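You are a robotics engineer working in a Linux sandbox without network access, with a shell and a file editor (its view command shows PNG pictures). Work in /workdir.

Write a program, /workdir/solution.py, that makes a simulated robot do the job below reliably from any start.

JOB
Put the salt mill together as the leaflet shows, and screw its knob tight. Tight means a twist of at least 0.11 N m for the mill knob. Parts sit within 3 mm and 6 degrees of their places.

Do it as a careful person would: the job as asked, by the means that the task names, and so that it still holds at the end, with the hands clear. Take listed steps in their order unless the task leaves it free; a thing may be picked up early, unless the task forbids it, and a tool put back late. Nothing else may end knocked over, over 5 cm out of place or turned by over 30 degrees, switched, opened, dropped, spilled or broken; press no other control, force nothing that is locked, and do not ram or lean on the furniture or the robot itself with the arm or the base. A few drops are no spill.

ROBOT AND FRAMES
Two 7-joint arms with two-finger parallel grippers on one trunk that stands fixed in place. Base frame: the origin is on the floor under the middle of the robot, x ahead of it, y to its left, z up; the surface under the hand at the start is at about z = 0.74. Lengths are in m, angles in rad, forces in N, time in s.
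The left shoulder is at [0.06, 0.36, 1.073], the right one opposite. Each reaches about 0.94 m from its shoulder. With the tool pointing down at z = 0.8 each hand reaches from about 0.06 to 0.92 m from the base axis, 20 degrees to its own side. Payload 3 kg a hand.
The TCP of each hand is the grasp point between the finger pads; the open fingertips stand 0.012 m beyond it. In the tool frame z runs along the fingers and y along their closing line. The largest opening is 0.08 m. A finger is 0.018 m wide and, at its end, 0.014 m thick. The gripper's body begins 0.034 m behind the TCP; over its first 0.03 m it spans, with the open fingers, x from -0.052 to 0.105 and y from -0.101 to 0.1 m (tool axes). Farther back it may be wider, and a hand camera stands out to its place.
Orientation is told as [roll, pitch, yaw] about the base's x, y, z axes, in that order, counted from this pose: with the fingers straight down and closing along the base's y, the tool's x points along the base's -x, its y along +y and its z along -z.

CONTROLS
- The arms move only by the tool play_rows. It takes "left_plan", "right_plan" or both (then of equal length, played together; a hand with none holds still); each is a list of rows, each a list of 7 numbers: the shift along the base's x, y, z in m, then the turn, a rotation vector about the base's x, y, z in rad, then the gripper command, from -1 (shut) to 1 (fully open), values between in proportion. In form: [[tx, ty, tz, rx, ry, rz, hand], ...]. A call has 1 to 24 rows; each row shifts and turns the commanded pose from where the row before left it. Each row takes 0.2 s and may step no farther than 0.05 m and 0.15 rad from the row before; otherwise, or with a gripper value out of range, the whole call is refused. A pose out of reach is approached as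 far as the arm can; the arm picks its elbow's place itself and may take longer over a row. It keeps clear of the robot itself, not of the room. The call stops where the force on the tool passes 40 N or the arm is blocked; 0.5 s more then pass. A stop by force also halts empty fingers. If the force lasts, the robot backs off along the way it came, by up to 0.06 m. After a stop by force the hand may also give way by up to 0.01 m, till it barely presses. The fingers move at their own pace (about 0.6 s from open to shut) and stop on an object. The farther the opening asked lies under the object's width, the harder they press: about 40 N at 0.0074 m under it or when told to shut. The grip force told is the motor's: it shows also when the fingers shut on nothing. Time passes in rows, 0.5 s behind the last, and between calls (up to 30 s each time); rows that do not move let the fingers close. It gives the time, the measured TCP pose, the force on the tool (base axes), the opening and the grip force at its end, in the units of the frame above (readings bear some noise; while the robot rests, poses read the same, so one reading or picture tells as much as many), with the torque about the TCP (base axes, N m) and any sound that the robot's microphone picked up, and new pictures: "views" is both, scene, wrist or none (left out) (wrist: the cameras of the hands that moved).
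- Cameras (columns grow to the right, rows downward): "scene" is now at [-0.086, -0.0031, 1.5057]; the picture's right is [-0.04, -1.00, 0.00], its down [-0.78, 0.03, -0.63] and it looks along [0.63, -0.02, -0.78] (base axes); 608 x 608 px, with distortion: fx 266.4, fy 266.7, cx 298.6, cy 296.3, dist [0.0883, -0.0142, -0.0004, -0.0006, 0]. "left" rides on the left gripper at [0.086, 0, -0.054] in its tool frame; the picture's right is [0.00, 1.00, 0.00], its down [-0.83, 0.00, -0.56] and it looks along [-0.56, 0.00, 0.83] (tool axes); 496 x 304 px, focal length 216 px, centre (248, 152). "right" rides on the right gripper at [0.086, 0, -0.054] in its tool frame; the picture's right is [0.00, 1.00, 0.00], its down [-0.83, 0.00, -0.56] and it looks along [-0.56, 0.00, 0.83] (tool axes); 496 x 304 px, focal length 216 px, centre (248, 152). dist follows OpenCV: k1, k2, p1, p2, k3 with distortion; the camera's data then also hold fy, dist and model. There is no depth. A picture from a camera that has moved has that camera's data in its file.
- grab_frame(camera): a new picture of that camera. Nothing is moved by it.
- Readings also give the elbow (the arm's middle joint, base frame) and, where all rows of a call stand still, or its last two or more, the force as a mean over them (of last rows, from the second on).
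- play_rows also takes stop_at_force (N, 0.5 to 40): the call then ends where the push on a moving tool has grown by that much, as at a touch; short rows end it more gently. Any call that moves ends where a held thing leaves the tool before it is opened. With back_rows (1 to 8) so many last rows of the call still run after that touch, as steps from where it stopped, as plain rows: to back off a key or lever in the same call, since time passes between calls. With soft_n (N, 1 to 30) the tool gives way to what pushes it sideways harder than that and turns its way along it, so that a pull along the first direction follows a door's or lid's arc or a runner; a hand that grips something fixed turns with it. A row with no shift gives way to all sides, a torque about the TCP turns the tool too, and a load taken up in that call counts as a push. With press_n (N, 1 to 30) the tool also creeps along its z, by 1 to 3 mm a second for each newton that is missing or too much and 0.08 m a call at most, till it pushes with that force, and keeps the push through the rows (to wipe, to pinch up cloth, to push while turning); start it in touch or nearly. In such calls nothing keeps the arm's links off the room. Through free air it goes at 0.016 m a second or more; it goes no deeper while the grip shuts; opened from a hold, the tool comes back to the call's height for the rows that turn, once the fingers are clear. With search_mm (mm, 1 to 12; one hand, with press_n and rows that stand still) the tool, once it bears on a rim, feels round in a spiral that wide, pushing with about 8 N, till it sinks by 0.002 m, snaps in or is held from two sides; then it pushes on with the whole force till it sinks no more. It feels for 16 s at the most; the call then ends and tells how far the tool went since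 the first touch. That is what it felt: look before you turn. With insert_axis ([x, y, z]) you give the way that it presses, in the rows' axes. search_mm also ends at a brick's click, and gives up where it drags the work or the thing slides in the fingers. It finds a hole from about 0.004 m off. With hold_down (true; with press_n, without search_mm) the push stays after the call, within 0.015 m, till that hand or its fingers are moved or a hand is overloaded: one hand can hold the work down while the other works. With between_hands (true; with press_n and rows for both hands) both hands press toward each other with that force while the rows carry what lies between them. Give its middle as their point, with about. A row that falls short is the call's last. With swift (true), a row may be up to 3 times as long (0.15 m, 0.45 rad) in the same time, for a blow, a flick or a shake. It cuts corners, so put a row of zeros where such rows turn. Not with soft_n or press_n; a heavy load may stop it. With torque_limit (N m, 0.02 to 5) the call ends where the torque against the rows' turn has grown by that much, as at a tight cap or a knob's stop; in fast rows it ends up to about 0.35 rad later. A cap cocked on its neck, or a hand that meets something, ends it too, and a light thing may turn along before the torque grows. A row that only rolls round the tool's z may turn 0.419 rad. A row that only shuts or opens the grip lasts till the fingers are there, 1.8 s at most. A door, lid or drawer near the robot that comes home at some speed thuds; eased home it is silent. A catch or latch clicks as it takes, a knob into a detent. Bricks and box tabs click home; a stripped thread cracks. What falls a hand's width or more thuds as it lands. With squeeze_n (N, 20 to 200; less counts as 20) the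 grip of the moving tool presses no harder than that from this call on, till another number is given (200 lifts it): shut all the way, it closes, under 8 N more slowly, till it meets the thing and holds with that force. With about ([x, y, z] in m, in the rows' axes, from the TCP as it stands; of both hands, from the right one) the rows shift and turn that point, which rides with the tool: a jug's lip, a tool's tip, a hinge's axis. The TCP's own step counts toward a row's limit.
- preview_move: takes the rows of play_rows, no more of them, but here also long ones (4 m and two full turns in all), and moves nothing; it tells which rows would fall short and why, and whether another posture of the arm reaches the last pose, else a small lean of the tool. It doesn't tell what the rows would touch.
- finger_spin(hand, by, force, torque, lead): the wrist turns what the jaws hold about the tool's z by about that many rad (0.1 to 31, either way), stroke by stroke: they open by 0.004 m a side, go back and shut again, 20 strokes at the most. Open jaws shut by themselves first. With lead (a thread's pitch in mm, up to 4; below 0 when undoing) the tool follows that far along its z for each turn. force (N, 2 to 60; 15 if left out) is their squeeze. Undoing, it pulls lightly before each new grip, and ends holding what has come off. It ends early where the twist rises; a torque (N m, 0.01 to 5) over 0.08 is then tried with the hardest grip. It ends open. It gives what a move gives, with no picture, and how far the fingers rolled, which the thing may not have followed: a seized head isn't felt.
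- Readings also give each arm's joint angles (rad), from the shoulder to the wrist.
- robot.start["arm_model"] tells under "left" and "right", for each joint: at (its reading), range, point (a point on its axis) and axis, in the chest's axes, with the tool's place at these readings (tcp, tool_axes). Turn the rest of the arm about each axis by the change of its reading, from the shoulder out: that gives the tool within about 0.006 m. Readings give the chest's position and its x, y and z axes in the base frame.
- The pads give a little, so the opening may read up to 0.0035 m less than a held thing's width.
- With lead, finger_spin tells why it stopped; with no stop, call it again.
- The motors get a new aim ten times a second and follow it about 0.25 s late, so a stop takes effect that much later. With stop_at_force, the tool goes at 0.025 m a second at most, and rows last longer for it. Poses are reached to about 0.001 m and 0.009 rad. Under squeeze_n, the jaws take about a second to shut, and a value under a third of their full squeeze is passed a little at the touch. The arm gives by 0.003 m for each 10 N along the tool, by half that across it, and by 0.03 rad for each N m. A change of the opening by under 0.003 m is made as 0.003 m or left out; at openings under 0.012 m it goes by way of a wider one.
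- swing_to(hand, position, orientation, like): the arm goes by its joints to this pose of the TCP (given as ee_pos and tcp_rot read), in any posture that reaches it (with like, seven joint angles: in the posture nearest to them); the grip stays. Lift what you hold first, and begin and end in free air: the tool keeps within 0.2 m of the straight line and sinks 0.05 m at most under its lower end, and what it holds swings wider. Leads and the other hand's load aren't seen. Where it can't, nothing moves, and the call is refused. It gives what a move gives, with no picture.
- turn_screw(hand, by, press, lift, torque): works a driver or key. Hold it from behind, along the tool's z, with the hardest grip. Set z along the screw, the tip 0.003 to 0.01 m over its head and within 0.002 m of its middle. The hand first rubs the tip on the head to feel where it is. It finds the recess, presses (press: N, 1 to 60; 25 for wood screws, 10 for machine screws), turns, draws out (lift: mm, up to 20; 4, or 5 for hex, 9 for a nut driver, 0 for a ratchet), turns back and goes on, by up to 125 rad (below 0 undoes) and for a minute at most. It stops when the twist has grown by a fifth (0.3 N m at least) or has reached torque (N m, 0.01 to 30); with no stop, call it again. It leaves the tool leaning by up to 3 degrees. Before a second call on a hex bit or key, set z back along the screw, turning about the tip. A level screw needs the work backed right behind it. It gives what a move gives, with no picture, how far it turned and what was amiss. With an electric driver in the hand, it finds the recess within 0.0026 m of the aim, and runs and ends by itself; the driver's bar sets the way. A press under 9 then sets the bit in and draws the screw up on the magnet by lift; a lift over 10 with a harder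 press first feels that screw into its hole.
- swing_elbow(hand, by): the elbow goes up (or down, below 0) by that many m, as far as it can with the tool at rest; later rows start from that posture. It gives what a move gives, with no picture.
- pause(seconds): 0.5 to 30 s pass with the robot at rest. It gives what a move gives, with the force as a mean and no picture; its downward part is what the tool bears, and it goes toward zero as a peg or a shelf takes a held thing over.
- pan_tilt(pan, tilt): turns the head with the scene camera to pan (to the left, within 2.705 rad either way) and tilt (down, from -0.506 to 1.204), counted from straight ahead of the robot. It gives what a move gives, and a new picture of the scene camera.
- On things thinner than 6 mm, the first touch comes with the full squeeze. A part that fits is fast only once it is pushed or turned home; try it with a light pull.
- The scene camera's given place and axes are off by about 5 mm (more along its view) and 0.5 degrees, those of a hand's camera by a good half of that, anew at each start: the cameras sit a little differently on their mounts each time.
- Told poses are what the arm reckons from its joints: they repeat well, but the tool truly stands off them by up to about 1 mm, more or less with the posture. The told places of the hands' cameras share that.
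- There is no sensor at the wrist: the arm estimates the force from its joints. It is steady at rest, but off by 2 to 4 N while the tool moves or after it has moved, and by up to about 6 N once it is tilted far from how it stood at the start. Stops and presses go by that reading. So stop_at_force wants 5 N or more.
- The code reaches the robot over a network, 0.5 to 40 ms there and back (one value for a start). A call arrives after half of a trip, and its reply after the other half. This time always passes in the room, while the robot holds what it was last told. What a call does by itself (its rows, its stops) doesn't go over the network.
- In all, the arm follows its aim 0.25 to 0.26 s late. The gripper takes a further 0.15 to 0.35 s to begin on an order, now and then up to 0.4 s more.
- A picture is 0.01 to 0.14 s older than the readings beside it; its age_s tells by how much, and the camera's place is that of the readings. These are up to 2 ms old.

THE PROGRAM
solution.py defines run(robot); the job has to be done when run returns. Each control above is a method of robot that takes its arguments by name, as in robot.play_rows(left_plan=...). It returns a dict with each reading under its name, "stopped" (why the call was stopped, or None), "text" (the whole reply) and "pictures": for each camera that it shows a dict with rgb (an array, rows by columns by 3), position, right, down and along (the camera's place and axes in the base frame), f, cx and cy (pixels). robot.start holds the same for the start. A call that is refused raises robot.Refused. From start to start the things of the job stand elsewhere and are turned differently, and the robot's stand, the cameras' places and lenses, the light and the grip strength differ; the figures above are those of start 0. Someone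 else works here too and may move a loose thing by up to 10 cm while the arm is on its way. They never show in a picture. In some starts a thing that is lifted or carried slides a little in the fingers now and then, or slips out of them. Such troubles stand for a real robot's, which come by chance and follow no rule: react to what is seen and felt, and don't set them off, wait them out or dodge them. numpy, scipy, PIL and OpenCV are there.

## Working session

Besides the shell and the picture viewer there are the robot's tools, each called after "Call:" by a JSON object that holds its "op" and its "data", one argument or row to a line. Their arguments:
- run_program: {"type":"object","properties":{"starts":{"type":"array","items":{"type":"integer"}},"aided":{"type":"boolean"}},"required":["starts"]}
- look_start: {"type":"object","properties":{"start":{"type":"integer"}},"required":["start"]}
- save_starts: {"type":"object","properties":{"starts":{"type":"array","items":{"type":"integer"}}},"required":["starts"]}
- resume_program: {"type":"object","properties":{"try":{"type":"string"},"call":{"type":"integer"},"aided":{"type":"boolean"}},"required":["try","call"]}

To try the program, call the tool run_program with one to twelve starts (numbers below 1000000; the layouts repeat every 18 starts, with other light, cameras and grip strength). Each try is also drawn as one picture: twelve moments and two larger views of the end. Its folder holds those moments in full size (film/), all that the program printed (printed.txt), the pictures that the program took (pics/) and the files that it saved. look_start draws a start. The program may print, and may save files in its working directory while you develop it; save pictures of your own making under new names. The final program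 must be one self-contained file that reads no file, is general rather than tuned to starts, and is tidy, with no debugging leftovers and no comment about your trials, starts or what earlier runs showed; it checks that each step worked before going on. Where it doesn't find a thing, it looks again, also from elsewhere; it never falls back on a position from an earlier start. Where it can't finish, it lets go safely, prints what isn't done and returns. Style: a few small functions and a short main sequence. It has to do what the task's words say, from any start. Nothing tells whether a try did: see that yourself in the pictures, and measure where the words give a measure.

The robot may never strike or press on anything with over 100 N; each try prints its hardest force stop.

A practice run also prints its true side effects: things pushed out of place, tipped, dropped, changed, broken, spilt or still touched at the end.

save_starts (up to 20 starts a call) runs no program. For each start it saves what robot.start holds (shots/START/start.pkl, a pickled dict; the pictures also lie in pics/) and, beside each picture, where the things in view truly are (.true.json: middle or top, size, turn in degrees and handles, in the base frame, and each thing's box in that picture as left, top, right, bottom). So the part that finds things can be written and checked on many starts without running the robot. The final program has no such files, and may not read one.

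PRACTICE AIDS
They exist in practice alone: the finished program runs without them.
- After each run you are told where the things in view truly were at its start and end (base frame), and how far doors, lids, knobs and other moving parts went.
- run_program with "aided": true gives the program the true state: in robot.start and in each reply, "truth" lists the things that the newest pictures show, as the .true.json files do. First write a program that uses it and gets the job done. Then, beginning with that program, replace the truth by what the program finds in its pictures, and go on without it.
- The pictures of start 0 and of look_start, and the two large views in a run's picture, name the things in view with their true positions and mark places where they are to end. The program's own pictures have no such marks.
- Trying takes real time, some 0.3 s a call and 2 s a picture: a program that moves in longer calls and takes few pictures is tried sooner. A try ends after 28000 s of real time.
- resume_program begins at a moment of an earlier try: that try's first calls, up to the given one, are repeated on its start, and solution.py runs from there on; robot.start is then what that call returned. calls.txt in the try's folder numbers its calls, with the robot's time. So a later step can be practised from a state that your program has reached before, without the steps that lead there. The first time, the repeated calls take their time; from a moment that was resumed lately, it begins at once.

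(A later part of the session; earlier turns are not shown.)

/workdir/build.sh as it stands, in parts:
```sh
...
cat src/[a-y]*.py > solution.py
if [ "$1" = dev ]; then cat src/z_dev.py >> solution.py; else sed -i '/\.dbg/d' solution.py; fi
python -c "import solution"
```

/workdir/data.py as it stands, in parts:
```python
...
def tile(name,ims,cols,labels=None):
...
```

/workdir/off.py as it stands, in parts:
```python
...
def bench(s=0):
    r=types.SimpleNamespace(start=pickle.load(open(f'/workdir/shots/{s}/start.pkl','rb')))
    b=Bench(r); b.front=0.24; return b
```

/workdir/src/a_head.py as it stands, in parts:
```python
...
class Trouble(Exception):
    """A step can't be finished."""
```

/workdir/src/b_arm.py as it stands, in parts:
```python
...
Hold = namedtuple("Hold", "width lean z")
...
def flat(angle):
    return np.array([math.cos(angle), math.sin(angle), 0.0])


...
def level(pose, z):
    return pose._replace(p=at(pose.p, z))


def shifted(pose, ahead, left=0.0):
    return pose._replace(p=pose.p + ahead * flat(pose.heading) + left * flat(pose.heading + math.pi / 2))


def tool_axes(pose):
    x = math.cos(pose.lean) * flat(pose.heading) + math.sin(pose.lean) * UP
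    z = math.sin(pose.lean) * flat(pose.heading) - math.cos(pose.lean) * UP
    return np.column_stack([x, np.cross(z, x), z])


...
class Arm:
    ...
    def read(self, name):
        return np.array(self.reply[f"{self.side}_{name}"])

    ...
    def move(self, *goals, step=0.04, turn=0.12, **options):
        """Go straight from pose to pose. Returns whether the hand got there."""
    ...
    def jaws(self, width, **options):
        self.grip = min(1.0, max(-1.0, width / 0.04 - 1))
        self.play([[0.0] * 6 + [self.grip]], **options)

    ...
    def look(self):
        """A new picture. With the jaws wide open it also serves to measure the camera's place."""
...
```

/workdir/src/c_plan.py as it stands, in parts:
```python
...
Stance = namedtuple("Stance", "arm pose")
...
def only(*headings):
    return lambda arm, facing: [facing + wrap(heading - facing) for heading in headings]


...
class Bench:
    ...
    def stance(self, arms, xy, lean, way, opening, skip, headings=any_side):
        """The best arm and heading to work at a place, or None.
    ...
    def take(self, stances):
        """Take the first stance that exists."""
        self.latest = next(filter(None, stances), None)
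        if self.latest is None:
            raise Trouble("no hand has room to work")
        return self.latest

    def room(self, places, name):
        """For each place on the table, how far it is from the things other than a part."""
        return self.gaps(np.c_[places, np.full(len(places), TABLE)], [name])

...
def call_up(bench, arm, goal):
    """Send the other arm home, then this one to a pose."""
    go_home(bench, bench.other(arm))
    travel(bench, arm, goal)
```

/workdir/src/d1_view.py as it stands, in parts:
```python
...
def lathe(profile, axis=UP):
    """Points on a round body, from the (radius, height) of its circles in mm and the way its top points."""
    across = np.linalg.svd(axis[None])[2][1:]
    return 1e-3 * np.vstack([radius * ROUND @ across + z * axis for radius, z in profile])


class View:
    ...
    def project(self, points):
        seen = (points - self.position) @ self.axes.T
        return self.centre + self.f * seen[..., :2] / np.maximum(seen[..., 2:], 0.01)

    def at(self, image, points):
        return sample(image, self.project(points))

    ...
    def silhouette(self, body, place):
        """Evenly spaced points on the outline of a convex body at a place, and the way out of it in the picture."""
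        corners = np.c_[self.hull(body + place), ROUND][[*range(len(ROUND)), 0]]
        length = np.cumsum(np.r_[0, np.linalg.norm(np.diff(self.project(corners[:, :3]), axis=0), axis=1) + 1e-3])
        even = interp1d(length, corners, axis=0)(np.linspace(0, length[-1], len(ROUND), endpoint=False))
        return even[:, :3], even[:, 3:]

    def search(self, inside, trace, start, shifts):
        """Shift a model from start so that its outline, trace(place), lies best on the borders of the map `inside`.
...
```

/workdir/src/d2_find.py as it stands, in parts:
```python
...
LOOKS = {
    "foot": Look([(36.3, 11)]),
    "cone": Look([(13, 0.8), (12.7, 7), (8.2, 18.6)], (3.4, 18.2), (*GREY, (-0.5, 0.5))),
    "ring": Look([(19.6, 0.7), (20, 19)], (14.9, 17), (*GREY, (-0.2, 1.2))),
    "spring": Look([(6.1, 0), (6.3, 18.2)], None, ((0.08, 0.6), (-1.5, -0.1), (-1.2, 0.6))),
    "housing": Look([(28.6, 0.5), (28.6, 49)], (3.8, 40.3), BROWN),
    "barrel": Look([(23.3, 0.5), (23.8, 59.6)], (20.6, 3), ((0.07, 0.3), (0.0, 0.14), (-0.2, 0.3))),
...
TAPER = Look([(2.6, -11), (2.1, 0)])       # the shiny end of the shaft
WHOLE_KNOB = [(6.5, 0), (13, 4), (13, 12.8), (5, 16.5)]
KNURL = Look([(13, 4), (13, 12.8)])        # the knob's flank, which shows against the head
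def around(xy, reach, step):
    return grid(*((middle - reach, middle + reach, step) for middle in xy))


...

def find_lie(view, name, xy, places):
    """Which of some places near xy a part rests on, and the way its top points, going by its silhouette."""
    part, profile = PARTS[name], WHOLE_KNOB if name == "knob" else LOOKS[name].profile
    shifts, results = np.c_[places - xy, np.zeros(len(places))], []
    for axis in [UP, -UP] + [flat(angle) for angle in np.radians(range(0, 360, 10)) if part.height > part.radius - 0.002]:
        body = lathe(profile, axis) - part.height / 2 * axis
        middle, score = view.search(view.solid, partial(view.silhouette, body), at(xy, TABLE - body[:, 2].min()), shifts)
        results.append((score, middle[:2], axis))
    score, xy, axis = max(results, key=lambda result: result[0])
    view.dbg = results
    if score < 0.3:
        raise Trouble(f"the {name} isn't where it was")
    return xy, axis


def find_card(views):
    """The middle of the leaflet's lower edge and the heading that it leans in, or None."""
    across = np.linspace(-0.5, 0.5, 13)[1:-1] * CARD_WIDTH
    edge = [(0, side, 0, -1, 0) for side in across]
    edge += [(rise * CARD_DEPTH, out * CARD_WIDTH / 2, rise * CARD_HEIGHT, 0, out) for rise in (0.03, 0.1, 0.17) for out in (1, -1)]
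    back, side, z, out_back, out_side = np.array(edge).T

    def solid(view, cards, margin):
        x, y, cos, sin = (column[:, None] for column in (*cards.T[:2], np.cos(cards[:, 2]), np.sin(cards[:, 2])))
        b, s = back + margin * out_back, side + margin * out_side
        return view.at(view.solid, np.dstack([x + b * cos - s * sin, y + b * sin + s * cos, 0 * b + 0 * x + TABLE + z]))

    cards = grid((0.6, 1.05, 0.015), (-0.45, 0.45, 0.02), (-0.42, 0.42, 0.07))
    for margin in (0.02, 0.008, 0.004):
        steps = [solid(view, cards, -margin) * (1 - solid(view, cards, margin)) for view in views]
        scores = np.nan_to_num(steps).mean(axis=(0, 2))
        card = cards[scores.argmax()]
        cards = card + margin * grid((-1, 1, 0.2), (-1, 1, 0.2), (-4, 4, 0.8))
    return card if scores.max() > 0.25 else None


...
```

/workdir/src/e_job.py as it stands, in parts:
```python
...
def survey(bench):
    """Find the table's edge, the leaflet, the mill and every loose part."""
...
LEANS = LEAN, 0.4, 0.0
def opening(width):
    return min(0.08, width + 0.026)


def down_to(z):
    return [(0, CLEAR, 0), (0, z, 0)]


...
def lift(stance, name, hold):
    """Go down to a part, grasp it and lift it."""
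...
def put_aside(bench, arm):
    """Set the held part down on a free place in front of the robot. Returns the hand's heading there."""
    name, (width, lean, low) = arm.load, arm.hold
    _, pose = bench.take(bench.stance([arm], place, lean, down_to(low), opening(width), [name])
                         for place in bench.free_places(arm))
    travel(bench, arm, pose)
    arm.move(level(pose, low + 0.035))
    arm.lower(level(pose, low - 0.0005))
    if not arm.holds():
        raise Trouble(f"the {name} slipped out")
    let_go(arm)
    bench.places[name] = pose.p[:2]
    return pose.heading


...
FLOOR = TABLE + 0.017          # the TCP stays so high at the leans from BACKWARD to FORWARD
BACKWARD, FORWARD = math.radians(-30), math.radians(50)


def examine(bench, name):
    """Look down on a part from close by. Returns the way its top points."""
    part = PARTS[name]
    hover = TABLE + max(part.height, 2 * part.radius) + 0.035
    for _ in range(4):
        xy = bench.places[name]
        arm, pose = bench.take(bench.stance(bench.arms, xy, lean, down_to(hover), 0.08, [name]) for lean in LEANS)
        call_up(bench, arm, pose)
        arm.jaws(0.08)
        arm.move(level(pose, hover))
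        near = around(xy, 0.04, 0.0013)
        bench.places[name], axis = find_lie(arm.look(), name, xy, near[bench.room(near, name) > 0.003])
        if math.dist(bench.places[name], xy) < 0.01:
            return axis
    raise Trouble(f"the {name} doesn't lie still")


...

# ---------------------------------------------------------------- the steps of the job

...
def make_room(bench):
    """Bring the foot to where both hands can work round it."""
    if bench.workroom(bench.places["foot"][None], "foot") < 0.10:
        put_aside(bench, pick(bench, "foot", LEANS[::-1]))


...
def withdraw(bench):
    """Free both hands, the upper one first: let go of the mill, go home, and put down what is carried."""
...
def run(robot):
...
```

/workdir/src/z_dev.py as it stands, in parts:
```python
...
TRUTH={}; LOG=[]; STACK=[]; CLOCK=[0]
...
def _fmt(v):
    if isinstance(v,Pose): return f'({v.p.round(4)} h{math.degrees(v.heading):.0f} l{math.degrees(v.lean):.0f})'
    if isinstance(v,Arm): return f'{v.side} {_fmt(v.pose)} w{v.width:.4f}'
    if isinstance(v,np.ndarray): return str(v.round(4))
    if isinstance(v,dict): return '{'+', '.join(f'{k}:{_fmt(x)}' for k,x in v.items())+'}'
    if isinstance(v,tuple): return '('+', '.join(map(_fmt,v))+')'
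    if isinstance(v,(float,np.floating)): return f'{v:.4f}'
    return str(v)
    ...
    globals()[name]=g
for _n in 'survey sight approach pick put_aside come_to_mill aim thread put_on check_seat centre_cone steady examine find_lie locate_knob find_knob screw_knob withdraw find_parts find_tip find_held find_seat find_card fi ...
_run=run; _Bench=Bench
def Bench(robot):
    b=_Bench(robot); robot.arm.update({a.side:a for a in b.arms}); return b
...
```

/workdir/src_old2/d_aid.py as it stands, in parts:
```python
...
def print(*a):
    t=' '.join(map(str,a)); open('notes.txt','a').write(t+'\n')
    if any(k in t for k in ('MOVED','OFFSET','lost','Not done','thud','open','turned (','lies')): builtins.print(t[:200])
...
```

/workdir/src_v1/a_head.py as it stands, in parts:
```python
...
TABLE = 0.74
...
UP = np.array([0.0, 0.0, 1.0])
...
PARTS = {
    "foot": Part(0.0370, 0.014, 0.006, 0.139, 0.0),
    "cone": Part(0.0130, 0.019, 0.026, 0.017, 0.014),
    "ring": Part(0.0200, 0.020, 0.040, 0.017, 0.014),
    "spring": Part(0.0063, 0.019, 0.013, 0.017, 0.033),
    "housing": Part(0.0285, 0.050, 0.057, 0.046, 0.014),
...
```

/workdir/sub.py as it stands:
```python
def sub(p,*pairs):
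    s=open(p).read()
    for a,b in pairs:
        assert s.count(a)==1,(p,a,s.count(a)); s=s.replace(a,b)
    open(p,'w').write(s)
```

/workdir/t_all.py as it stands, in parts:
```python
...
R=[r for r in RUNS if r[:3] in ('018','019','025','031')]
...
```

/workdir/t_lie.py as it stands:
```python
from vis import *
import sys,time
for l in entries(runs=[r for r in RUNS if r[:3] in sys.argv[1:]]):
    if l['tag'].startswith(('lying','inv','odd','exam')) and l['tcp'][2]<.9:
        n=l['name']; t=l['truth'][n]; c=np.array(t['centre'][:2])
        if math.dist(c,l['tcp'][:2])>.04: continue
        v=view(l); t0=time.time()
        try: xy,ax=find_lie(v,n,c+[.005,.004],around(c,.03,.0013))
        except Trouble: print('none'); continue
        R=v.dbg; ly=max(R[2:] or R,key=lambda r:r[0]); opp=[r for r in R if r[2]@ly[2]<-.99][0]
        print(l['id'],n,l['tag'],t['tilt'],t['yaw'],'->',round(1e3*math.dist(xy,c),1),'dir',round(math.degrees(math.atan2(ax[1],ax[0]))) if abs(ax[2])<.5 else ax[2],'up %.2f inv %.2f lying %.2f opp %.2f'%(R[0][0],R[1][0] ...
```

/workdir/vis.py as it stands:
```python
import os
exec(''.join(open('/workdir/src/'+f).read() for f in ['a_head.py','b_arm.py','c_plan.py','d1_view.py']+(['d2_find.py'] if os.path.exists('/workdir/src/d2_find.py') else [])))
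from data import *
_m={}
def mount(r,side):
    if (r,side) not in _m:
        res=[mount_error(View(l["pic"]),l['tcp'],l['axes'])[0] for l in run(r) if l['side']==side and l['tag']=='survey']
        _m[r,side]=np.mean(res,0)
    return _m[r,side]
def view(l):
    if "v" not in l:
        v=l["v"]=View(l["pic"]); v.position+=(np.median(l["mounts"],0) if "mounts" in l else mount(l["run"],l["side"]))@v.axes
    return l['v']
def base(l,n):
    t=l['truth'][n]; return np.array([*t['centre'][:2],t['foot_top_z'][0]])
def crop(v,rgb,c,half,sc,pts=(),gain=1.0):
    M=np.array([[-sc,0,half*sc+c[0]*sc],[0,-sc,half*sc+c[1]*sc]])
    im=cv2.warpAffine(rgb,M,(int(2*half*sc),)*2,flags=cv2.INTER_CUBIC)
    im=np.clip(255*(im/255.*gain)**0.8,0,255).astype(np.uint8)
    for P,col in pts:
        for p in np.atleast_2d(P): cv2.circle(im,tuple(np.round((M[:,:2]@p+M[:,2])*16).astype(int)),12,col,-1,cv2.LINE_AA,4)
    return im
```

```bash
cd /workdir && python - <<'E'
from sub import sub
s=open('src/d2_find.py').read()
a=s.index('def find_lie('); b=s.index('def find_card(')
s=s[:a]+'''def find_lie(view, name, xy, places):
    """Which of some places near xy a part rests on, and the way its top points, going by its silhouette."""
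    profile = WHOLE_KNOB if name == "knob" else LOOKS[name].profile
    axes = [flat(angle) for angle in np.radians(range(0, 360, 5))]
    if name == "cone":         # it can lie on its taper too
        axes += [0.92 * axis - 0.392 * UP for axis in axes]
    shifts, results = np.c_[places - xy, np.zeros(len(places))], []
    for axis in [UP, -UP, *axes]:
        body = lathe(profile, axis) - PARTS[name].height / 2 * axis
        middle = at(xy, TABLE - body[:, 2].min())
        results.append((*view.search(view.solid, partial(view.silhouette, body), middle, shifts), axis))
    middle, score, axis = max(results, key=lambda result: result[1])
    view.dbg = results
    if score < 0.3:
        raise Trouble(f"the {name} isn't where it was")
    return middle[:2], axis


'''+s[b:]
open('src/d2_find.py','w').write(s)
sub('src/d2_find.py',('[(6.5, 0), (13, 4), (13, 12.8), (5, 16.5)]','[(7, 0), (12.4, 4), (12.4, 12.5), (3, 14)]'),
('[(13, 0.8), (12.7, 7), (8.2, 18.6)]','[(13, 0.8), (12.9, 8.5), (9.2, 18.6)]'),
('[(28.6, 0.5), (28.6, 49)]','[(28.5, 0.1), (28.5, 49.8)]'),('[(19.6, 0.7), (20, 19)]','[(19.8, 0.3), (20, 19.6)]'))
sub('t_lie.py',('ly=max(R[2:] or R,key=lambda r:r[0]); opp=[r for r in R if r[2]@ly[2]<-.99][0]','ly=max(R[2:],key=lambda r:r[1]); opp=max([r for r in R[2:] if r[2]@ly[2]<-.5],key=lambda r:r[1]); sq=max([r for r in R[2:] if abs(r[2]@ly[2])<.6],key=lambda r:r[1])'),
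("opp %.2f'%(R[0][0],R[1][0],ly[0],opp[0])","opp %.2f across %.2f'%(R[0][1],R[1][1],ly[1],opp[1],sq[1])"))
E
python t_lie.py 033; python t_all.py
```

```text
033_3:5 cone lying 7.313 113 -17.0 -> 3.0 dir -45 up 0.71 inv 0.80 lying 0.86 opp 0.66 across 0.79 0.6
033_3:8 ring odd 0.000 90 74.0 -> 0.1 dir 165 up 0.29 inv 0.30 lying 0.98 opp 0.98 across 0.35 0.4
033_3:11 ring odd 0.000 90 74.0 -> 0.1 dir -15 up 0.29 inv 0.30 lying 0.85 opp 0.83 across 0.38 0.4
033_3:14 spring lying 5.793 90 63.0 -> 0.1 dir 155 up 0.70 inv 0.73 lying 1.00 opp 0.99 across 0.43 0.4
033_3:17 knob lying 3.665 180 -165.0 -> 1.4 dir 1.0 up 0.85 inv 0.78 lying 0.66 opp 0.62 across 0.63 0.4
033_3:20 housing lying 8.569 90 -139.0 -> 0.1 dir 130 up 0.38 inv 0.38 lying 0.99 opp 0.98 across 0.78 0.4
033_3:23 barrel lying 8.533 90 -140.0 -> 1.2 dir 130 up 0.33 inv 0.35 lying 1.00 opp 1.00 across 0.43 0.4
033_3:36 cone lying 7.313 113 -17.0 -> 0.1 dir 65 up 0.56 inv 0.77 lying 0.81 opp 0.61 across 0.78 0.9
033_3:39 cone inverted 0.000 165 -76.0 -> 23.4 dir -1.0 up 0.74 inv 0.82 lying 0.76 opp 0.65 across 0.72 0.9
033_9:5 cone lying 3.755 90 43.0 -> 0.1 dir -140 up 0.66 inv 0.70 lying 0.99 opp 0.65 across 0.65 0.9
033_9:8 ring lying 5.640 90 54.0 -> 0.1 dir -35 up 0.32 inv 0.30 lying 1.00 opp 1.00 across 0.33 0.5
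033_9:11 spring lying 8.271 90 19.0 -> 1.4 dir 110 up 0.76 inv 0.76 lying 0.95 opp 0.85 across 0.41 0.5
033_9:14 knob lying 9.233 90 81.0 -> 1.4 dir 170 up 0.47 inv 0.48 lying 0.74 opp 0.62 across 0.42 0.5
033_9:17 housing lying 8.267 90 -156.0 -> 1.4 dir -65 up 0.38 inv 0.38 lying 0.98 opp 0.98 across 0.72 0.5
033_9:20 barrel lying 4.050 90 141.0 -> 0.1 dir 50 up 0.33 inv 0.33 lying 0.97 opp 0.95 across 0.42 0.5
033_9:33 cone lying 3.755 90 43.0 -> 0.1 dir -135 up 0.66 inv 0.69 lying 0.95 opp 0.66 across 0.73 0.9
033_9:36 cone odd 0.000 90 43.0 -> 1.2 dir -135 up 0.67 inv 0.69 lying 0.86 opp 0.62 across 0.71 0.9
033_9:39 cone lying 3.755 90 43.0 -> 0.1 dir -135 up 0.65 inv 0.70 lying 0.85 opp 0.62 across 0.71 0.9
033_9:42 cone inverted 0.000 180 0.0 -> 0.1 dir -1.0 up 0.53 inv 0.99 lying 0.80 opp 0.70 across 0.76 0.9
033_9:45 ring lying 5.640 90 54.0 -> 0.1 dir -35 up 0.32 inv 0.29 lying 0.99 opp 0.99 across 0.34 0.5
033_9:48 ring odd 0.000 90 54.0 -> 0.1 dir 145 up 0.32 inv 0.31 lying 1.00 opp 1.00 across 0.33 0.5
033_9:51 ring lying 5.640 90 54.0 -> 0.1 dir -35 up 0.31 inv 0.29 lying 1.00 opp 1.00 across 0.33 0.5
033_9:54 ring odd 0.000 90 54.0 -> 0.1 dir 145 up 0.32 inv 0.31 lying 1.00 opp 1.00 across 0.33 0.4
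033_9:57 knob lying 9.233 90 83.0 -> 1.8 dir 180 up 0.42 inv 0.43 lying 0.73 opp 0.65 across 0.44 0.5
refine cone 0.79/1.95 ring 0.69/1.97 spri 0.47/2.19 hous 0.74/2.24 barr 0.79/1.71 plat 0.93/2.08 head 0.59/1.97 knob 0.61/1.72
tip cone 0.97/2.01 ring 0.80/1.75 spri 0.82/3.46 hous 1.04/5.23 barr 1.00/2.23 plat 0.99/4.79 head 0.68/2.60 knob 1.72/2.02
heldxy cone 0.57/1.67 ring 0.64/2.02 spri 0.48/1.00 hous 0.53/1.28 barr 0.74/2.08 plat 0.63/1.65 head 0.48/1.37 knob 0.96/1.04
heldz cone 0.25/1.95 ring 0.35/1.51 spri 0.40/3.33 hous 0.40/1.30 barr 0.30/1.00 plat 0.20/1.00 head 0.20/0.80 knob 0.60/0.80
share cone -0.69/-0.54 ring -0.53/-0.37 spri -0.68/-0.58 hous -0.68/-0.62 barr -0.57/-0.47 plat -0.68/-0.53 head -0.65/-0.38 knob -0.40/-0.37
seat ring 2.29/5.11 spri 2.09/7.71 hous 1.28/3.37 barr 2.06/7.61 plat 1.59/3.14 head 1.79/5.42
```

```bash
cd /workdir && python - <<'E'
from sub import sub
s=open('src/e_job.py').read()
a=s.index('def examine('); b=s.index('# ---------------------------------------------------------------- the steps of the job')
s=s[:a]+'''Grip = namedtuple("Grip", "point lean headings hold")


def examine(bench, name, expected):
    """Look down on a part from close by. Returns the way its top points."""
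    part = PARTS[name]
    hover = TABLE + max(part.height, 2 * part.radius) + 0.035
    for _ in range(4):
        xy = bench.places[name]
        arm, pose = bench.take(bench.stance(bench.arms, xy, lean, down_to(hover), 0.08, [name]) for lean in LEANS)
        call_up(bench, arm, pose)
        arm.jaws(0.08)
        arm.move(level(pose, hover))
        view, near = arm.look(), around(xy, 0.04, 0.0013)
        bench.places[name], top = find_lie(view, name, xy, near[bench.room(near, name) > 0.003], expected)
        if math.dist(bench.places[name], xy) < 0.012:
            return top if abs(top[2]) < 1 else find_way_up(view, name, bench.places[name])
    raise Trouble(f"the {name} doesn't lie still")


def grips_to_raise(part, xy, top):
    """Grips for a part that lies on its side: two that stand it up, then some that only move it."""
    heading = math.atan2(top[1], top[0])
    point = at(xy, max(FLOOR, TABLE + part.radius)) + 0.006 * flat(heading)
    standing = max(FLOOR, TABLE + part.height / 2 + 0.006)
    grips = [Grip(point, BACKWARD, only(heading), Hold(part.width, FORWARD, standing)),
             Grip(point, FORWARD, only(heading + math.pi), Hold(part.width, BACKWARD, standing))]
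    by_flanks = part.width, point[2], only(heading, heading + math.pi)
    by_ends = part.height, max(FLOOR, TABLE + 2 * part.radius - 0.008), only(heading + math.pi / 2, heading - math.pi / 2)
    return grips + [Grip(at(xy, z), lean, headings, Hold(width, lean, z))
                    for width, z, headings in (by_flanks, by_ends) for lean in LEANS[::-1]]


def grips_to_flip(part, xy):
    """Grips for a part that stands on its top: one that tips it over, then some that only move it."""
    point = at(xy, TABLE + part.grasp)
    if part.height < part.radius:          # a disc doesn't stay on its side, so it is tipped on past that
        tipped = Hold(part.width, math.radians(75), TABLE + 0.043)
    else:
        tipped = Hold(part.width, FORWARD, max(FLOOR, TABLE + part.radius))
    return [Grip(point, BACKWARD, any_side, tipped),
            *(Grip(point, lean, any_side, Hold(part.width, lean, point[2])) for lean in LEANS)]


def carry(bench, name, grips):
    """Carry a part to a free place by the first grip that has room. Returns the rotation that it has made."""
    stances = [bench.stance(bench.arms, point[:2], lean, down_to(point[2]), opening(hold.width), [name], headings)
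               for point, lean, headings, hold in grips]
    arm, pose = bench.take(stances)
    grip = next(grip for grip, stance in zip(grips, stances) if stance)
    call_up(bench, arm, pose)
    arm.jaws(opening(grip.hold.width))
    arm.move(level(pose, grip.point[2] + 0.05))
    lift(Stance(arm, level(pose, grip.point[2])), name, grip.hold)
    put_aside(bench, arm)
    return arm.axes @ tool_axes(pose).T


def set_upright(bench, name):
    """Tip a part over, about a quarter turn at a time, till it is seen to stand the right way up."""
    top = UP
    for _ in range(7):
        top = examine(bench, name, top)
        if top[2] == 1:
            return
        part, xy = PARTS[name], bench.places[name]
        top = carry(bench, name, grips_to_flip(part, xy) if top[2] == -1 else grips_to_raise(part, xy, top)) @ top
    raise Trouble(f"the {name} can't be stood up")


'''+s[b:]
open('src/e_job.py','w').write(s)
sub('src/e_job.py',(' Returns the hand\'s heading there.',''),('    return pose.heading\n',''),('math.radians(50)\n\n\nGrip','math.radians(50)\n\nGrip'))
sub('src/d2_find.py',('''def find_lie(view, name, xy, places):
    """Which of some places near xy a part rests on, and the way its top points, going by its silhouette."""''',
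'''def find_lie(view, name, xy, places, expected):
    """Which of some places near xy a part rests on, and the way its top points, going by its silhouette.
    Where that is the same both ways round, the way expected decides."""'''),
('key=lambda result: result[1])','key=lambda result: result[1] + 0.025 * result[2] @ expected)'),
('def find_card(','''def find_way_up(view, name, xy):
    return UP


def find_card('''))
sub('t_lie.py',('around(c,.03,.0013))','around(c,.03,.0013),0*UP)'))
sub('src/z_dev.py',("steady examine","steady carry set_upright examine"),("    if isinstance(v,np.ndarray): return str(v.round(4))","    if isinstance(v,np.ndarray): return str(v.round(4)).replace('\\n','')"))
E
cat > body_flip.py <<'E'
def find_way_up(view,n,xy):
    if n not in LOG[-1]['seen']: print('no truth'); return GUESS[0]
    return UP if TRUTH[n]['tilt']<90 else -UP
GUESS=[UP]
def _run(robot):
    b=Bench(robot); survey(b); make_room(b)
    def invert(n):
        top=UP
        for k in range(6):
            GUESS[0]=UP*np.sign(top[2])
            top=examine(b,n,top); t=TRUTH[n]; print(n,'seen',top.round(2),'true',t['centre'],t['tilt'],t['yaw'])
            if top[2]==-1: break
            part,xy=PARTS[n],b.places[n]
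            top=carry(b,n,grips_to_flip(part,xy) if top[2]==1 else grips_to_raise(part,xy,-top))@top
        arm=b.latest.arm; STACK.append(('inverted',n)); p=arm.pose
        arm.move(p._replace(p=at(b.places[n],p.p[2]-0.015))); arm.look(); arm.move(level(shifted(arm.pose,-.06),p.p[2])); arm.look(); STACK.pop()
    for n in ORDER:
        try: invert(n)
        except (Trouble,robot.Refused) as e: print(n,e); withdraw(b)
    try: survey(b)
    except Trouble as e: print(e)
ORDER=('ring','housing','barrel','plate','head','knob')
E
./dbg.sh body_flip.py
```

```text
(no output)
```

Call:
{"op": "run_program", "data": {
  "starts": [2,9],
  "aided": true
}}

```text
start 2: the program ran to its end; ended at 294 s after 177 calls; force stops 0; side effects: mill barrel is still touched; picture: runs/034_start2/film.png
truly, at the start (base frame, m): mill foot middle [0.662, -0.186, 0.821], turned -41.0 degrees; grinding cone middle [0.598, -0.061, 0.749], turned 8.0 degrees; grinding ring middle [0.46, -0.157, 0.75], turned 132.0 degrees; mill spring middle [0.698, -0.032, 0.749], turned 143.0 degrees; mill housing middle [0.717, -0.344, 0.765], turned 54.0 degrees; clear barrel middle [0.723, 0.098, 0.77], turned -86.0 degrees; barrel plate middle [0.578, -0.444, 0.747], turned 17.0 degrees; mill head middle [0.618, 0.113, 0.753], turned 86.0 degrees; mill knob middle [0.575, -0.271, 0.749], turned 125.0 degrees; salt mill leaflet middle [0.88, -0.01, 0.873], turned -95.0 degrees
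truly, at the end (base frame, m): 
ar as the arm can: row 4 (row 4: the arm is stretched; short by 0.032 m and 0.0 rad)']
294s [15] TROUBLE in [('withdraw', '')] Refused('it found no way there; nothing moved')
Traceback (most recent call last):
  File "solution.py", line 1246, in _run
    try: invert(n)
         ~~~~~~^^^
  File "solution.py", line 1242, in invert
    top=carry(b,n,grips_to_flip(part,xy) if top[2]==1 else grips_to_raise(part,xy,-top))@top
        ~~~~~^^^^^^^^^^^^^^^^^^^^^^^^^^^^^^^^^^^^^^^^^^^^^^^^^^^^^^^^^^^^^^^^^^^^^^^^^^^
  File "solution.py", line 1209, in g
    r=f(*a,**k); t=TRUTH.get(n or (arm and arm.load) or 'foot')
  File "solution.py", line 945, in carry
    put_aside(bench, arm)
    ~~~~~~~~~^^^^^^^^^^^^
  File "solution.py", line 1209, in g
    r=f(*a,**k); t=TRUTH.get(n or (arm and arm.load) or 'foot')
  File "solution.py", line 868, in put_aside
    travel(bench, arm, pose)
    ~~~~~~^^^^^^^^^^^^^^^^^^
  File "solution.py", line 425, in travel
    raise Trouble(f"the {arm.side} hand has no clear way")
<run_path>.Trouble: the right hand has no clear way

During handling of the above exception, another exception occurred:

Traceback (most recent call last):
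  File "solution.py", line 1226, in run
    try: _run(Spy(robot))
         ~~~~^^^^^^^^^^^^
  File "solution.py", line 1247, in _run
    except (Trouble,robot.Refused) as e: print(n,e); withdraw(b)
                                                     ~~~~~~~~^^^
  File "solution.py", line 1209, in g
    r=f(*a,**k); t=TRUTH.get(n or (arm and arm.load) or 'foot')
  File "solution.py", line 1139, in withdraw
    go_home(bench, arm)
    ~~~~~~~^^^^^^^^^^^^
  File "solution.py", line 439, in go_home
    arm.swing(home, usual)
    ~~~~~~~~~^^^^^^^^^^^^^
  File "solution.py", line 209, in swing
    self.reply = self.robot.swing_to(hand=self.side, position=goal.p.tolist(), orientation=angles.tolist(),
                 ~~~~~~~~~~~~~~~~~~~^^^^^^^^^^^^^^^^^^^^^^^^^^^^^^^^^^^^^^^^^^^^^^^^^^^^^^^^^^^^^^^^^^^^^^^
  File "solution.py", line 1183, in call
    o=getattr(s.r,k)(**kw); CLOCK[0]=o.get('clock',CLOCK[0]); seen=[]
Refused: it found no way there; nothing moved

end 16 pictures {'cone': 0.74, 'spring': 0.74}

start 9: the program ran to its end; ended at 855 s after 508 calls; force stops 0; side effects: none; picture: runs/034_start9/film.png
truly, at the start (base frame, m): mill foot middle [0.418, 0.052, 0.821], turned 39.0 degrees; grinding cone middle [0.67, 0.201, 0.749], turned -147.0 degrees; grinding ring middle [0.536, 0.023, 0.75], turned 23.0 degrees; mill spring middle [0.62, -0.138, 0.749], turned -168.0 degrees; mill housing middle [0.656, -0.425, 0.765], turned -132.0 degrees; clear barrel middle [0.563, -0.071, 0.77], turned 90.0 degrees; barrel plate middle [0.712, -0.312, 0.747], turned 131.0 degrees; mill head middle [0.657, -0.057, 0.753], turned 119.0 degrees; mill knob middle [0.536, -0.316, 0.749], turned 10.0 degrees; salt mill leaflet middle [0.899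, -0.061, 0.873], turned -86.0 degrees
truly, at the end (base frame, m): 
ring seen [0. 0. 1.] true [0.536, 0.023, 0.75] 0 23.0
ring seen [-0. -1.  0.] true [0.518, 0.245, 0.76] 90 1.0
no truth
ring seen [-0. -0. -1.] true [0.52, 0.24, 0.753] 171 -64.0
no truth
housing seen [0. 0. 1.] true [0.656, -0.425, 0.765] 0 -132.0
housing seen [ 0.82 -0.57  0.  ] true [0.656, -0.425, 0.765] 0 -132.0
no truth
housing seen [-0. -0. -1.] true [0.656, -0.425, 0.765] 0 -132.0
no truth
barrel seen [0. 0. 1.] true [0.563, -0.071, 0.77] 0 90.0
barrel seen [ 0.91 -0.42  0.  ] true [0.563, -0.071, 0.77] 0 90.0
barrel seen [1. 0. 0.] true [0.563, -0.071, 0.77] 0 90.0
barrel seen [1.   0.09 0.  ] true [0.563, -0.071, 0.77] 0 90.0
barrel seen [1. 0. 0.] true [0.563, -0.071, 0.77] 0 90.0
barrel seen [1.   0.09 0.  ] true [0.563, -0.071, 0.77] 0 90.0
463s SWING left [0.33 0.62 1.1 ] [-0.6  -0.57 -0.15  2.54 -0.09  1.16  0.01] [-0.61 -0.57 -0.14  2.54 -0.08  1.16  0.01] []
no truth
plate seen [0. 0. 1.] true [0.712, -0.312, 0.747] 0 131.0
no truth
plate seen [-0. -0. -1.] true [0.712, -0.312, 0.747] 0 131.0
no truth
head seen [0. 0. 1.] true [0.657, -0.057, 0.753] 0 119.0
no truth
head seen [-0. -0. -1.] true [0.657, -0.057, 0.753] 0 119.0
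no truth
knob seen [0. 0. 1.] true [0.536, -0.316, 0.749] 0 10.0
no truth
knob seen [0. 0. 1.] true [0.536, -0.316, 0.749] 0 10.0
knob seen [0.98 0.17 0.  ] true [0.536, -0.316, 0.749] 0 10.0
no truth
knob seen [-0. -0. -1.] true [0.536, -0.316, 0.749] 0 10.0
841s SWING left [0.33 0.62 1.1 ] [-0.6  -0.56 -0.15  2.54 -0.09  1.16  0.01] [-0.61 -0.57 -0.14  2.54 -0.08  1.16  0.01] []
end 51 pictures {'cone': 0.74, 'spring': 0.74}
```

```bash
cd /workdir; tail -22 runs/034_start2/notes.txt | cut -c1-250; echo; grep -v "find_\|sight" runs/034_start9/notes.txt | cut -c1-200 | sed -n 1,70p
```

```text
166s   [9] find_lie ring -> ([0.5216 0.2403], [-0. -0. -1.])  | [0.522, 0.241] z0.74 t170 y-37.0
166s   [9] examine ring -> [-0. -0. -1.]  | [0.522, 0.241] z0.74 t170 y-37.0
179s   [12] find_lie housing -> ([ 0.717  -0.3447], [0. 0. 1.])  | [0.717, -0.344] z0.74 t0 y54.0
179s   [12] examine housing -> [0. 0. 1.]  | [0.717, -0.344] z0.74 t0 y54.0
209s     play_rows ["stopped in row 7 (right hand): the force on the tool changed by as much as was asked; the commanded pose now lies on the row's line, as far along as the tool got"]
212s    [12] put_aside  -> None right ([ 0.4397 -0.2103  0.9856] h232 l50) w0.0721 | [0.46, -0.001] z0.74 t0 y-15.0
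212s   [12] carry housing -> [[ 0.7799  0.1285  0.6125] [-0.6255  0.1242  0.7703] [ 0.0229 -0.9839  0.1773]]  | [0.717, -0.344] z0.74 t0 y54.0
217s   [13] find_lie housing -> ([ 0.4273 -0.2253], [-0.8192  0.5736  0.    ])  | [0.717, -0.344] z0.74 t0 y54.0
224s   [14] find_lie housing -> ([ 0.4263 -0.225 ], [0.5736 0.8192 0.    ])  | [0.717, -0.344] z0.74 t0 y54.0
224s   [14] examine housing -> [0.5736 0.8192 0.    ]  | [0.717, -0.344] z0.74 t0 y54.0
238s     play_rows ['left hand out of reach, approached as far as the arm can: row 3 (row 3: the arm would meet the other arm; short by 0.008 m and 0.035 rad)']
239s     play_rows ['left hand out of reach, approached as far as the arm can: row 1 (row 1: the arm would meet the other arm; short by 0.034 m and 0.0 rad)']
241s     play_rows ['left hand out of reach, approached as far as the arm can: row 3 (row 3: the arm would meet the other arm; short by 0.005 m and 0.0 rad)']
242s     play_rows ['left hand out of reach, approached as far as the arm can: row 1 (row 1: the arm would meet the other arm; short by 0.005 m and 0.0 rad)']
242s [14] TROUBLE in [('carry', 'housing')] Trouble('the fingers meet something on the way down to the housing')
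258s SWING left [0.33 0.62 1.1 ] [-0.55 -0.57 -0.19  2.54 -0.11  1.17  0.04] [-0.55 -0.57 -0.19  2.54 -0.11  1.17  0.03] []
258s   [14] withdraw  -> None  | [0.46, -0.001] z0.74 t0 y-15.0
266s   [15] find_lie barrel -> ([0.7227 0.0979], [0. 0. 1.])  | [0.723, 0.098] z0.74 t0 y-86.0
266s   [15] examine barrel -> [0. 0. 1.]  | [0.723, 0.098] z0.74 t0 y-86.0
292s [15] TROUBLE in [('carry', 'barrel'), ('put_aside', '')] Trouble('the right hand has no clear way')
294s     play_rows ['right hand out of reach, approached as far as the arm can: row 4 (row 4: the arm is stretched; short by 0.032 m and 0.0 rad)']
294s [15] TROUBLE in [('withdraw', '')] Refused('it found no way there; nothing moved')

27s   [3] survey  -> None  | [0.418, 0.052] z0.74 t0 y39.0
42s   [4] examine ring -> [0. 0. 1.]  | [0.536, 0.023] z0.74 t0 y23.0
74s     play_rows ["stopped in row 8 (left hand): the force on the tool changed by as much as was asked; the commanded pose now lies on the row's line, as far along as the tool got"]
78s    [4] put_aside  -> None left ([0.5191 0.2411 0.9851] h90 l50) w0.0550 | [0.418, 0.052] z0.74 t0 y39.0
78s   [4] carry ring -> [[ 0.8164 -0.5775  0.0014] [ 0.1035  0.1439 -0.9842] [ 0.5681  0.8036  0.1773]]  | [0.518, 0.245] z0.733 t90 y1.0
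83s   [5] examine ring -> [-0. -1.  0.]  | [0.518, 0.245] z0.733 t90 y1.0
109s     play_rows ["stopped in row 8 (left hand): the force on the tool changed by as much as was asked; the commanded pose now lies on the row's line, as far along as the tool got"]
112s    [5] put_aside  -> None left ([0.5193 0.2411 0.9851] h90 l50) w0.0552 | [0.418, 0.052] z0.74 t0 y39.0
112s   [5] carry ring -> [[ 1.      0.0025  0.0041] [ 0.0036  0.1773 -0.9842] [-0.0032  0.9842  0.1772]]  | [0.52, 0.24] z0.739 t171 y-64.0
118s   [6] examine ring -> [-0. -0. -1.]  | [0.52, 0.24] z0.739 t171 y-64.0
135s   [9] examine housing -> [0. 0. 1.]  | [0.656, -0.425] z0.74 t0 y-132.0
168s    [9] put_aside  -> None right ([ 0.4395 -0.1794  0.9847] h146 l50) w0.0718 | [0.418, 0.052] z0.74 t0 y39.0
168s   [9] carry housing -> [[-0.5467  0.2026  0.8124] [-0.8308 -0.011  -0.5564] [-0.1038 -0.9792  0.1743]]  | [0.656, -0.425] z0.74 t0 y-132.0
180s   [11] examine housing -> [ 0.8192 -0.5736  0.    ]  | [0.656, -0.425] z0.74 t0 y-132.0
209s     play_rows ["stopped in row 8 (right hand): the force on the tool changed by as much as was asked; the commanded pose now lies on the row's line, as far along as the tool got"]
212s    [11] put_aside  -> None right ([ 0.4396 -0.1799  0.9849] h355 l-30) w0.0720 | [0.418, 0.052] z0.74 t0 y39.0
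212s   [11] carry housing -> [[ 0.1883 -0.0324  0.9816] [ 0.5615  0.8235 -0.0806] [-0.8058  0.5663  0.1733]]  | [0.656, -0.425] z0.74 t0 y-132.0
229s   [12] examine housing -> [-0. -0. -1.]  | [0.656, -0.425] z0.74 t0 y-132.0
240s   [15] examine barrel -> [0. 0. 1.]  | [0.563, -0.071] z0.74 t0 y90.0
274s    [15] put_aside  -> None left ([0.3801 0.3009 0.9848] h154 l50) w0.0635 | [0.418, 0.052] z0.74 t0 y39.0
274s   [15] carry barrel -> [[ 0.2225 -0.4059  0.8864] [ 0.7368 -0.5254 -0.4256] [ 0.6385  0.7478  0.1822]]  | [0.563, -0.071] z0.74 t0 y90.0
295s   [17] examine barrel -> [ 0.9063 -0.4226  0.    ]  | [0.563, -0.071] z0.74 t0 y90.0
323s    [17] put_aside  -> None right ([ 0.5211 -0.0908  0.9849] h180 l0) w0.0633 | [0.418, 0.052] z0.74 t0 y39.0
323s   [17] carry barrel -> [[ 0.9033 -0.4289  0.004 ] [ 0.429   0.9033 -0.002 ] [-0.0028  0.0035  1.    ]]  | [0.563, -0.071] z0.74 t0 y90.0
329s   [18] examine barrel -> [1. 0. 0.]  | [0.563, -0.071] z0.74 t0 y90.0
363s    [18] put_aside  -> None left ([0.5999 0.0908 0.9853] h184 l0) w0.0628 | [0.418, 0.052] z0.74 t0 y39.0
363s   [18] carry barrel -> [[ 0.9979 -0.0649  0.0023] [ 0.065   0.9979 -0.0049] [-0.002   0.005   1.    ]]  | [0.563, -0.071] z0.74 t0 y90.0
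369s   [19] examine barrel -> [0.9962 0.0872 0.    ]  | [0.563, -0.071] z0.74 t0 y90.0
402s    [19] put_aside  -> None right ([ 0.5195 -0.0894  0.9845] h180 l0) w0.0626 | [0.418, 0.052] z0.74 t0 y39.0
402s   [19] carry barrel -> [[ 9.964e-01  8.520e-02  0.000e+00] [-8.520e-02  9.964e-01 -2.000e-03] [-2.000e-04  2.000e-03  1.000e+00]]  | [0.563, -0.071] z0.74 t0 y90.0
408s   [20] examine barrel -> [1. 0. 0.]  | [0.563, -0.071] z0.74 t0 y90.0
445s    [20] put_aside  -> None left ([0.6006 0.0893 0.9846] h183 l-0) w0.0626 | [0.418, 0.052] z0.74 t0 y39.0
445s   [20] carry barrel -> [[ 9.983e-01 -5.900e-02 -2.000e-03] [ 5.900e-02  9.983e-01 -1.000e-04] [ 2.000e-03 -0.000e+00  1.000e+00]]  | [0.563, -0.071] z0.74 t0 y90.0
451s   [21] examine barrel -> [0.9962 0.0872 0.    ]  | [0.563, -0.071] z0.74 t0 y90.0
463s SWING left [0.33 0.62 1.1 ] [-0.6  -0.57 -0.15  2.54 -0.09  1.16  0.01] [-0.61 -0.57 -0.14  2.54 -0.08  1.16  0.01] []
486s     play_rows ["stopped in row 8 (right hand): the force on the tool changed by as much as was asked; the commanded pose now lies on the row's line, as far along as the tool got"]
489s    [21] put_aside  -> None right ([ 0.5202 -0.0905  0.9853] h180 l0) w0.0628 | [0.418, 0.052] z0.74 t0 y39.0
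489s   [21] carry barrel -> [[ 9.968e-01  8.020e-02 -0.000e+00] [-8.020e-02  9.968e-01  2.000e-03] [ 2.000e-04 -2.000e-03  1.000e+00]]  | [0.563, -0.071] z0.74 t0 y90.0
500s   [24] examine plate -> [0. 0. 1.]  | [0.712, -0.312] z0.74 t0 y131.0
537s    [24] put_aside  -> None right ([ 0.6603 -0.2708  0.9852] h99 l75) w0.0676 | [0.418, 0.052] z0.74 t0 y39.0
537s   [24] carry plate -> [[-0.9835 -0.1115  0.1427] [-0.1663  0.2443 -0.9553] [ 0.0717 -0.9633 -0.2588]]  | [0.712, -0.312] z0.74 t0 y131.0
550s   [26] examine plate -> [-0. -0. -1.]  | [0.712, -0.312] z0.74 t0 y131.0
562s   [29] examine head -> [0. 0. 1.]  | [0.657, -0.057] z0.74 t0 y119.0
604s    [29] put_aside  -> None left ([0.6201 0.0606 0.9847] h257 l75) w0.0731 | [0.418, 0.052] z0.74 t0 y39.0
604s   [29] carry head -> [[-0.8921  0.3932  0.2224] [ 0.3033  0.1565  0.94  ] [ 0.3348  0.906  -0.2588]]  | [0.657, -0.057] z0.74 t0 y119.0
617s   [31] examine head -> [-0. -0. -1.]  | [0.657, -0.057] z0.74 t0 y119.0
635s   [34] examine knob -> [0. 0. 1.]  | [0.536, -0.316] z0.74 t0 y10.0
672s    [34] put_aside  -> None right ([ 0.4999 -0.3303  0.9852] h199 l50) w0.0396 | [0.418, 0.052] z0.74 t0 y39.0
672s   [34] carry knob -> [[ 0.1707  0.315   0.9336] [-0.8093 -0.4957  0.3152] [ 0.5621 -0.8094  0.1703]]  | [0.536, -0.316] z0.74 t0 y10.0
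684s   [36] examine knob -> [0. 0. 1.]  | [0.536, -0.316] z0.74 t0 y10.0
719s    [36] put_aside  -> None right ([ 0.4995 -0.3312  0.9852] h199 l50) w0.0412 | [0.418, 0.052] z0.74 t0 y39.0
719s   [36] carry knob -> [[ 0.1668  0.317   0.9337] [-0.8087 -0.4978  0.3134] [ 0.5641 -0.8073  0.1733]]  | [0.536, -0.316] z0.74 t0 y10.0
724s   [37] examine knob -> [0.9848 0.1736 0.    ]  | [0.536, -0.316] z0.74 t0 y10.0
763s    [37] put_aside  -> None left ([0.3803 0.2999 0.9853] h184 l50) w0.0400 | [0.418, 0.052] z0.74 t0 y39.0
763s   [37] carry knob -> [[ 0.187  -0.0443  0.9814] [-0.1567  0.9848  0.0743] [-0.9698 -0.1677  0.1772]]  | [0.536, -0.316] z0.74 t0 y10.0
776s   [38] examine knob -> [-0. -0. -1.]  | [0.536, -0.316] z0.74 t0 y10.0
841s SWING left [0.33 0.62 1.1 ] [-0.6  -0.56 -0.15  2.54 -0.09  1.16  0.01] [-0.61 -0.57 -0.14  2.54 -0.08  1.16  0.01] []
855s   [50] survey  -> None  | [0.418, 0.052] z0.74 t0 y39.0
```

```bash
cd /workdir && cat > t_inv.py <<'E'
from vis import *
import sys
ims=[];lab=[]
for r in sys.argv[1:]:
  for i,l in enumerate(run(r)):
    if l['tag'] in('examine',):
        n=l['name']; v=view(l); c=at(l['tcp'],TABLE+PARTS[n].height/2)
        ims.append(crop(v,l['pic']['rgb'],v.project(c),70,1.35,[],1.3)); lab.append(f"{i} {n}")
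tile('/tmp/a.png',ims,7,lab)
E
python t_inv.py 034_start9 034_start2 2>/dev/null
```

```text
(no output)
```

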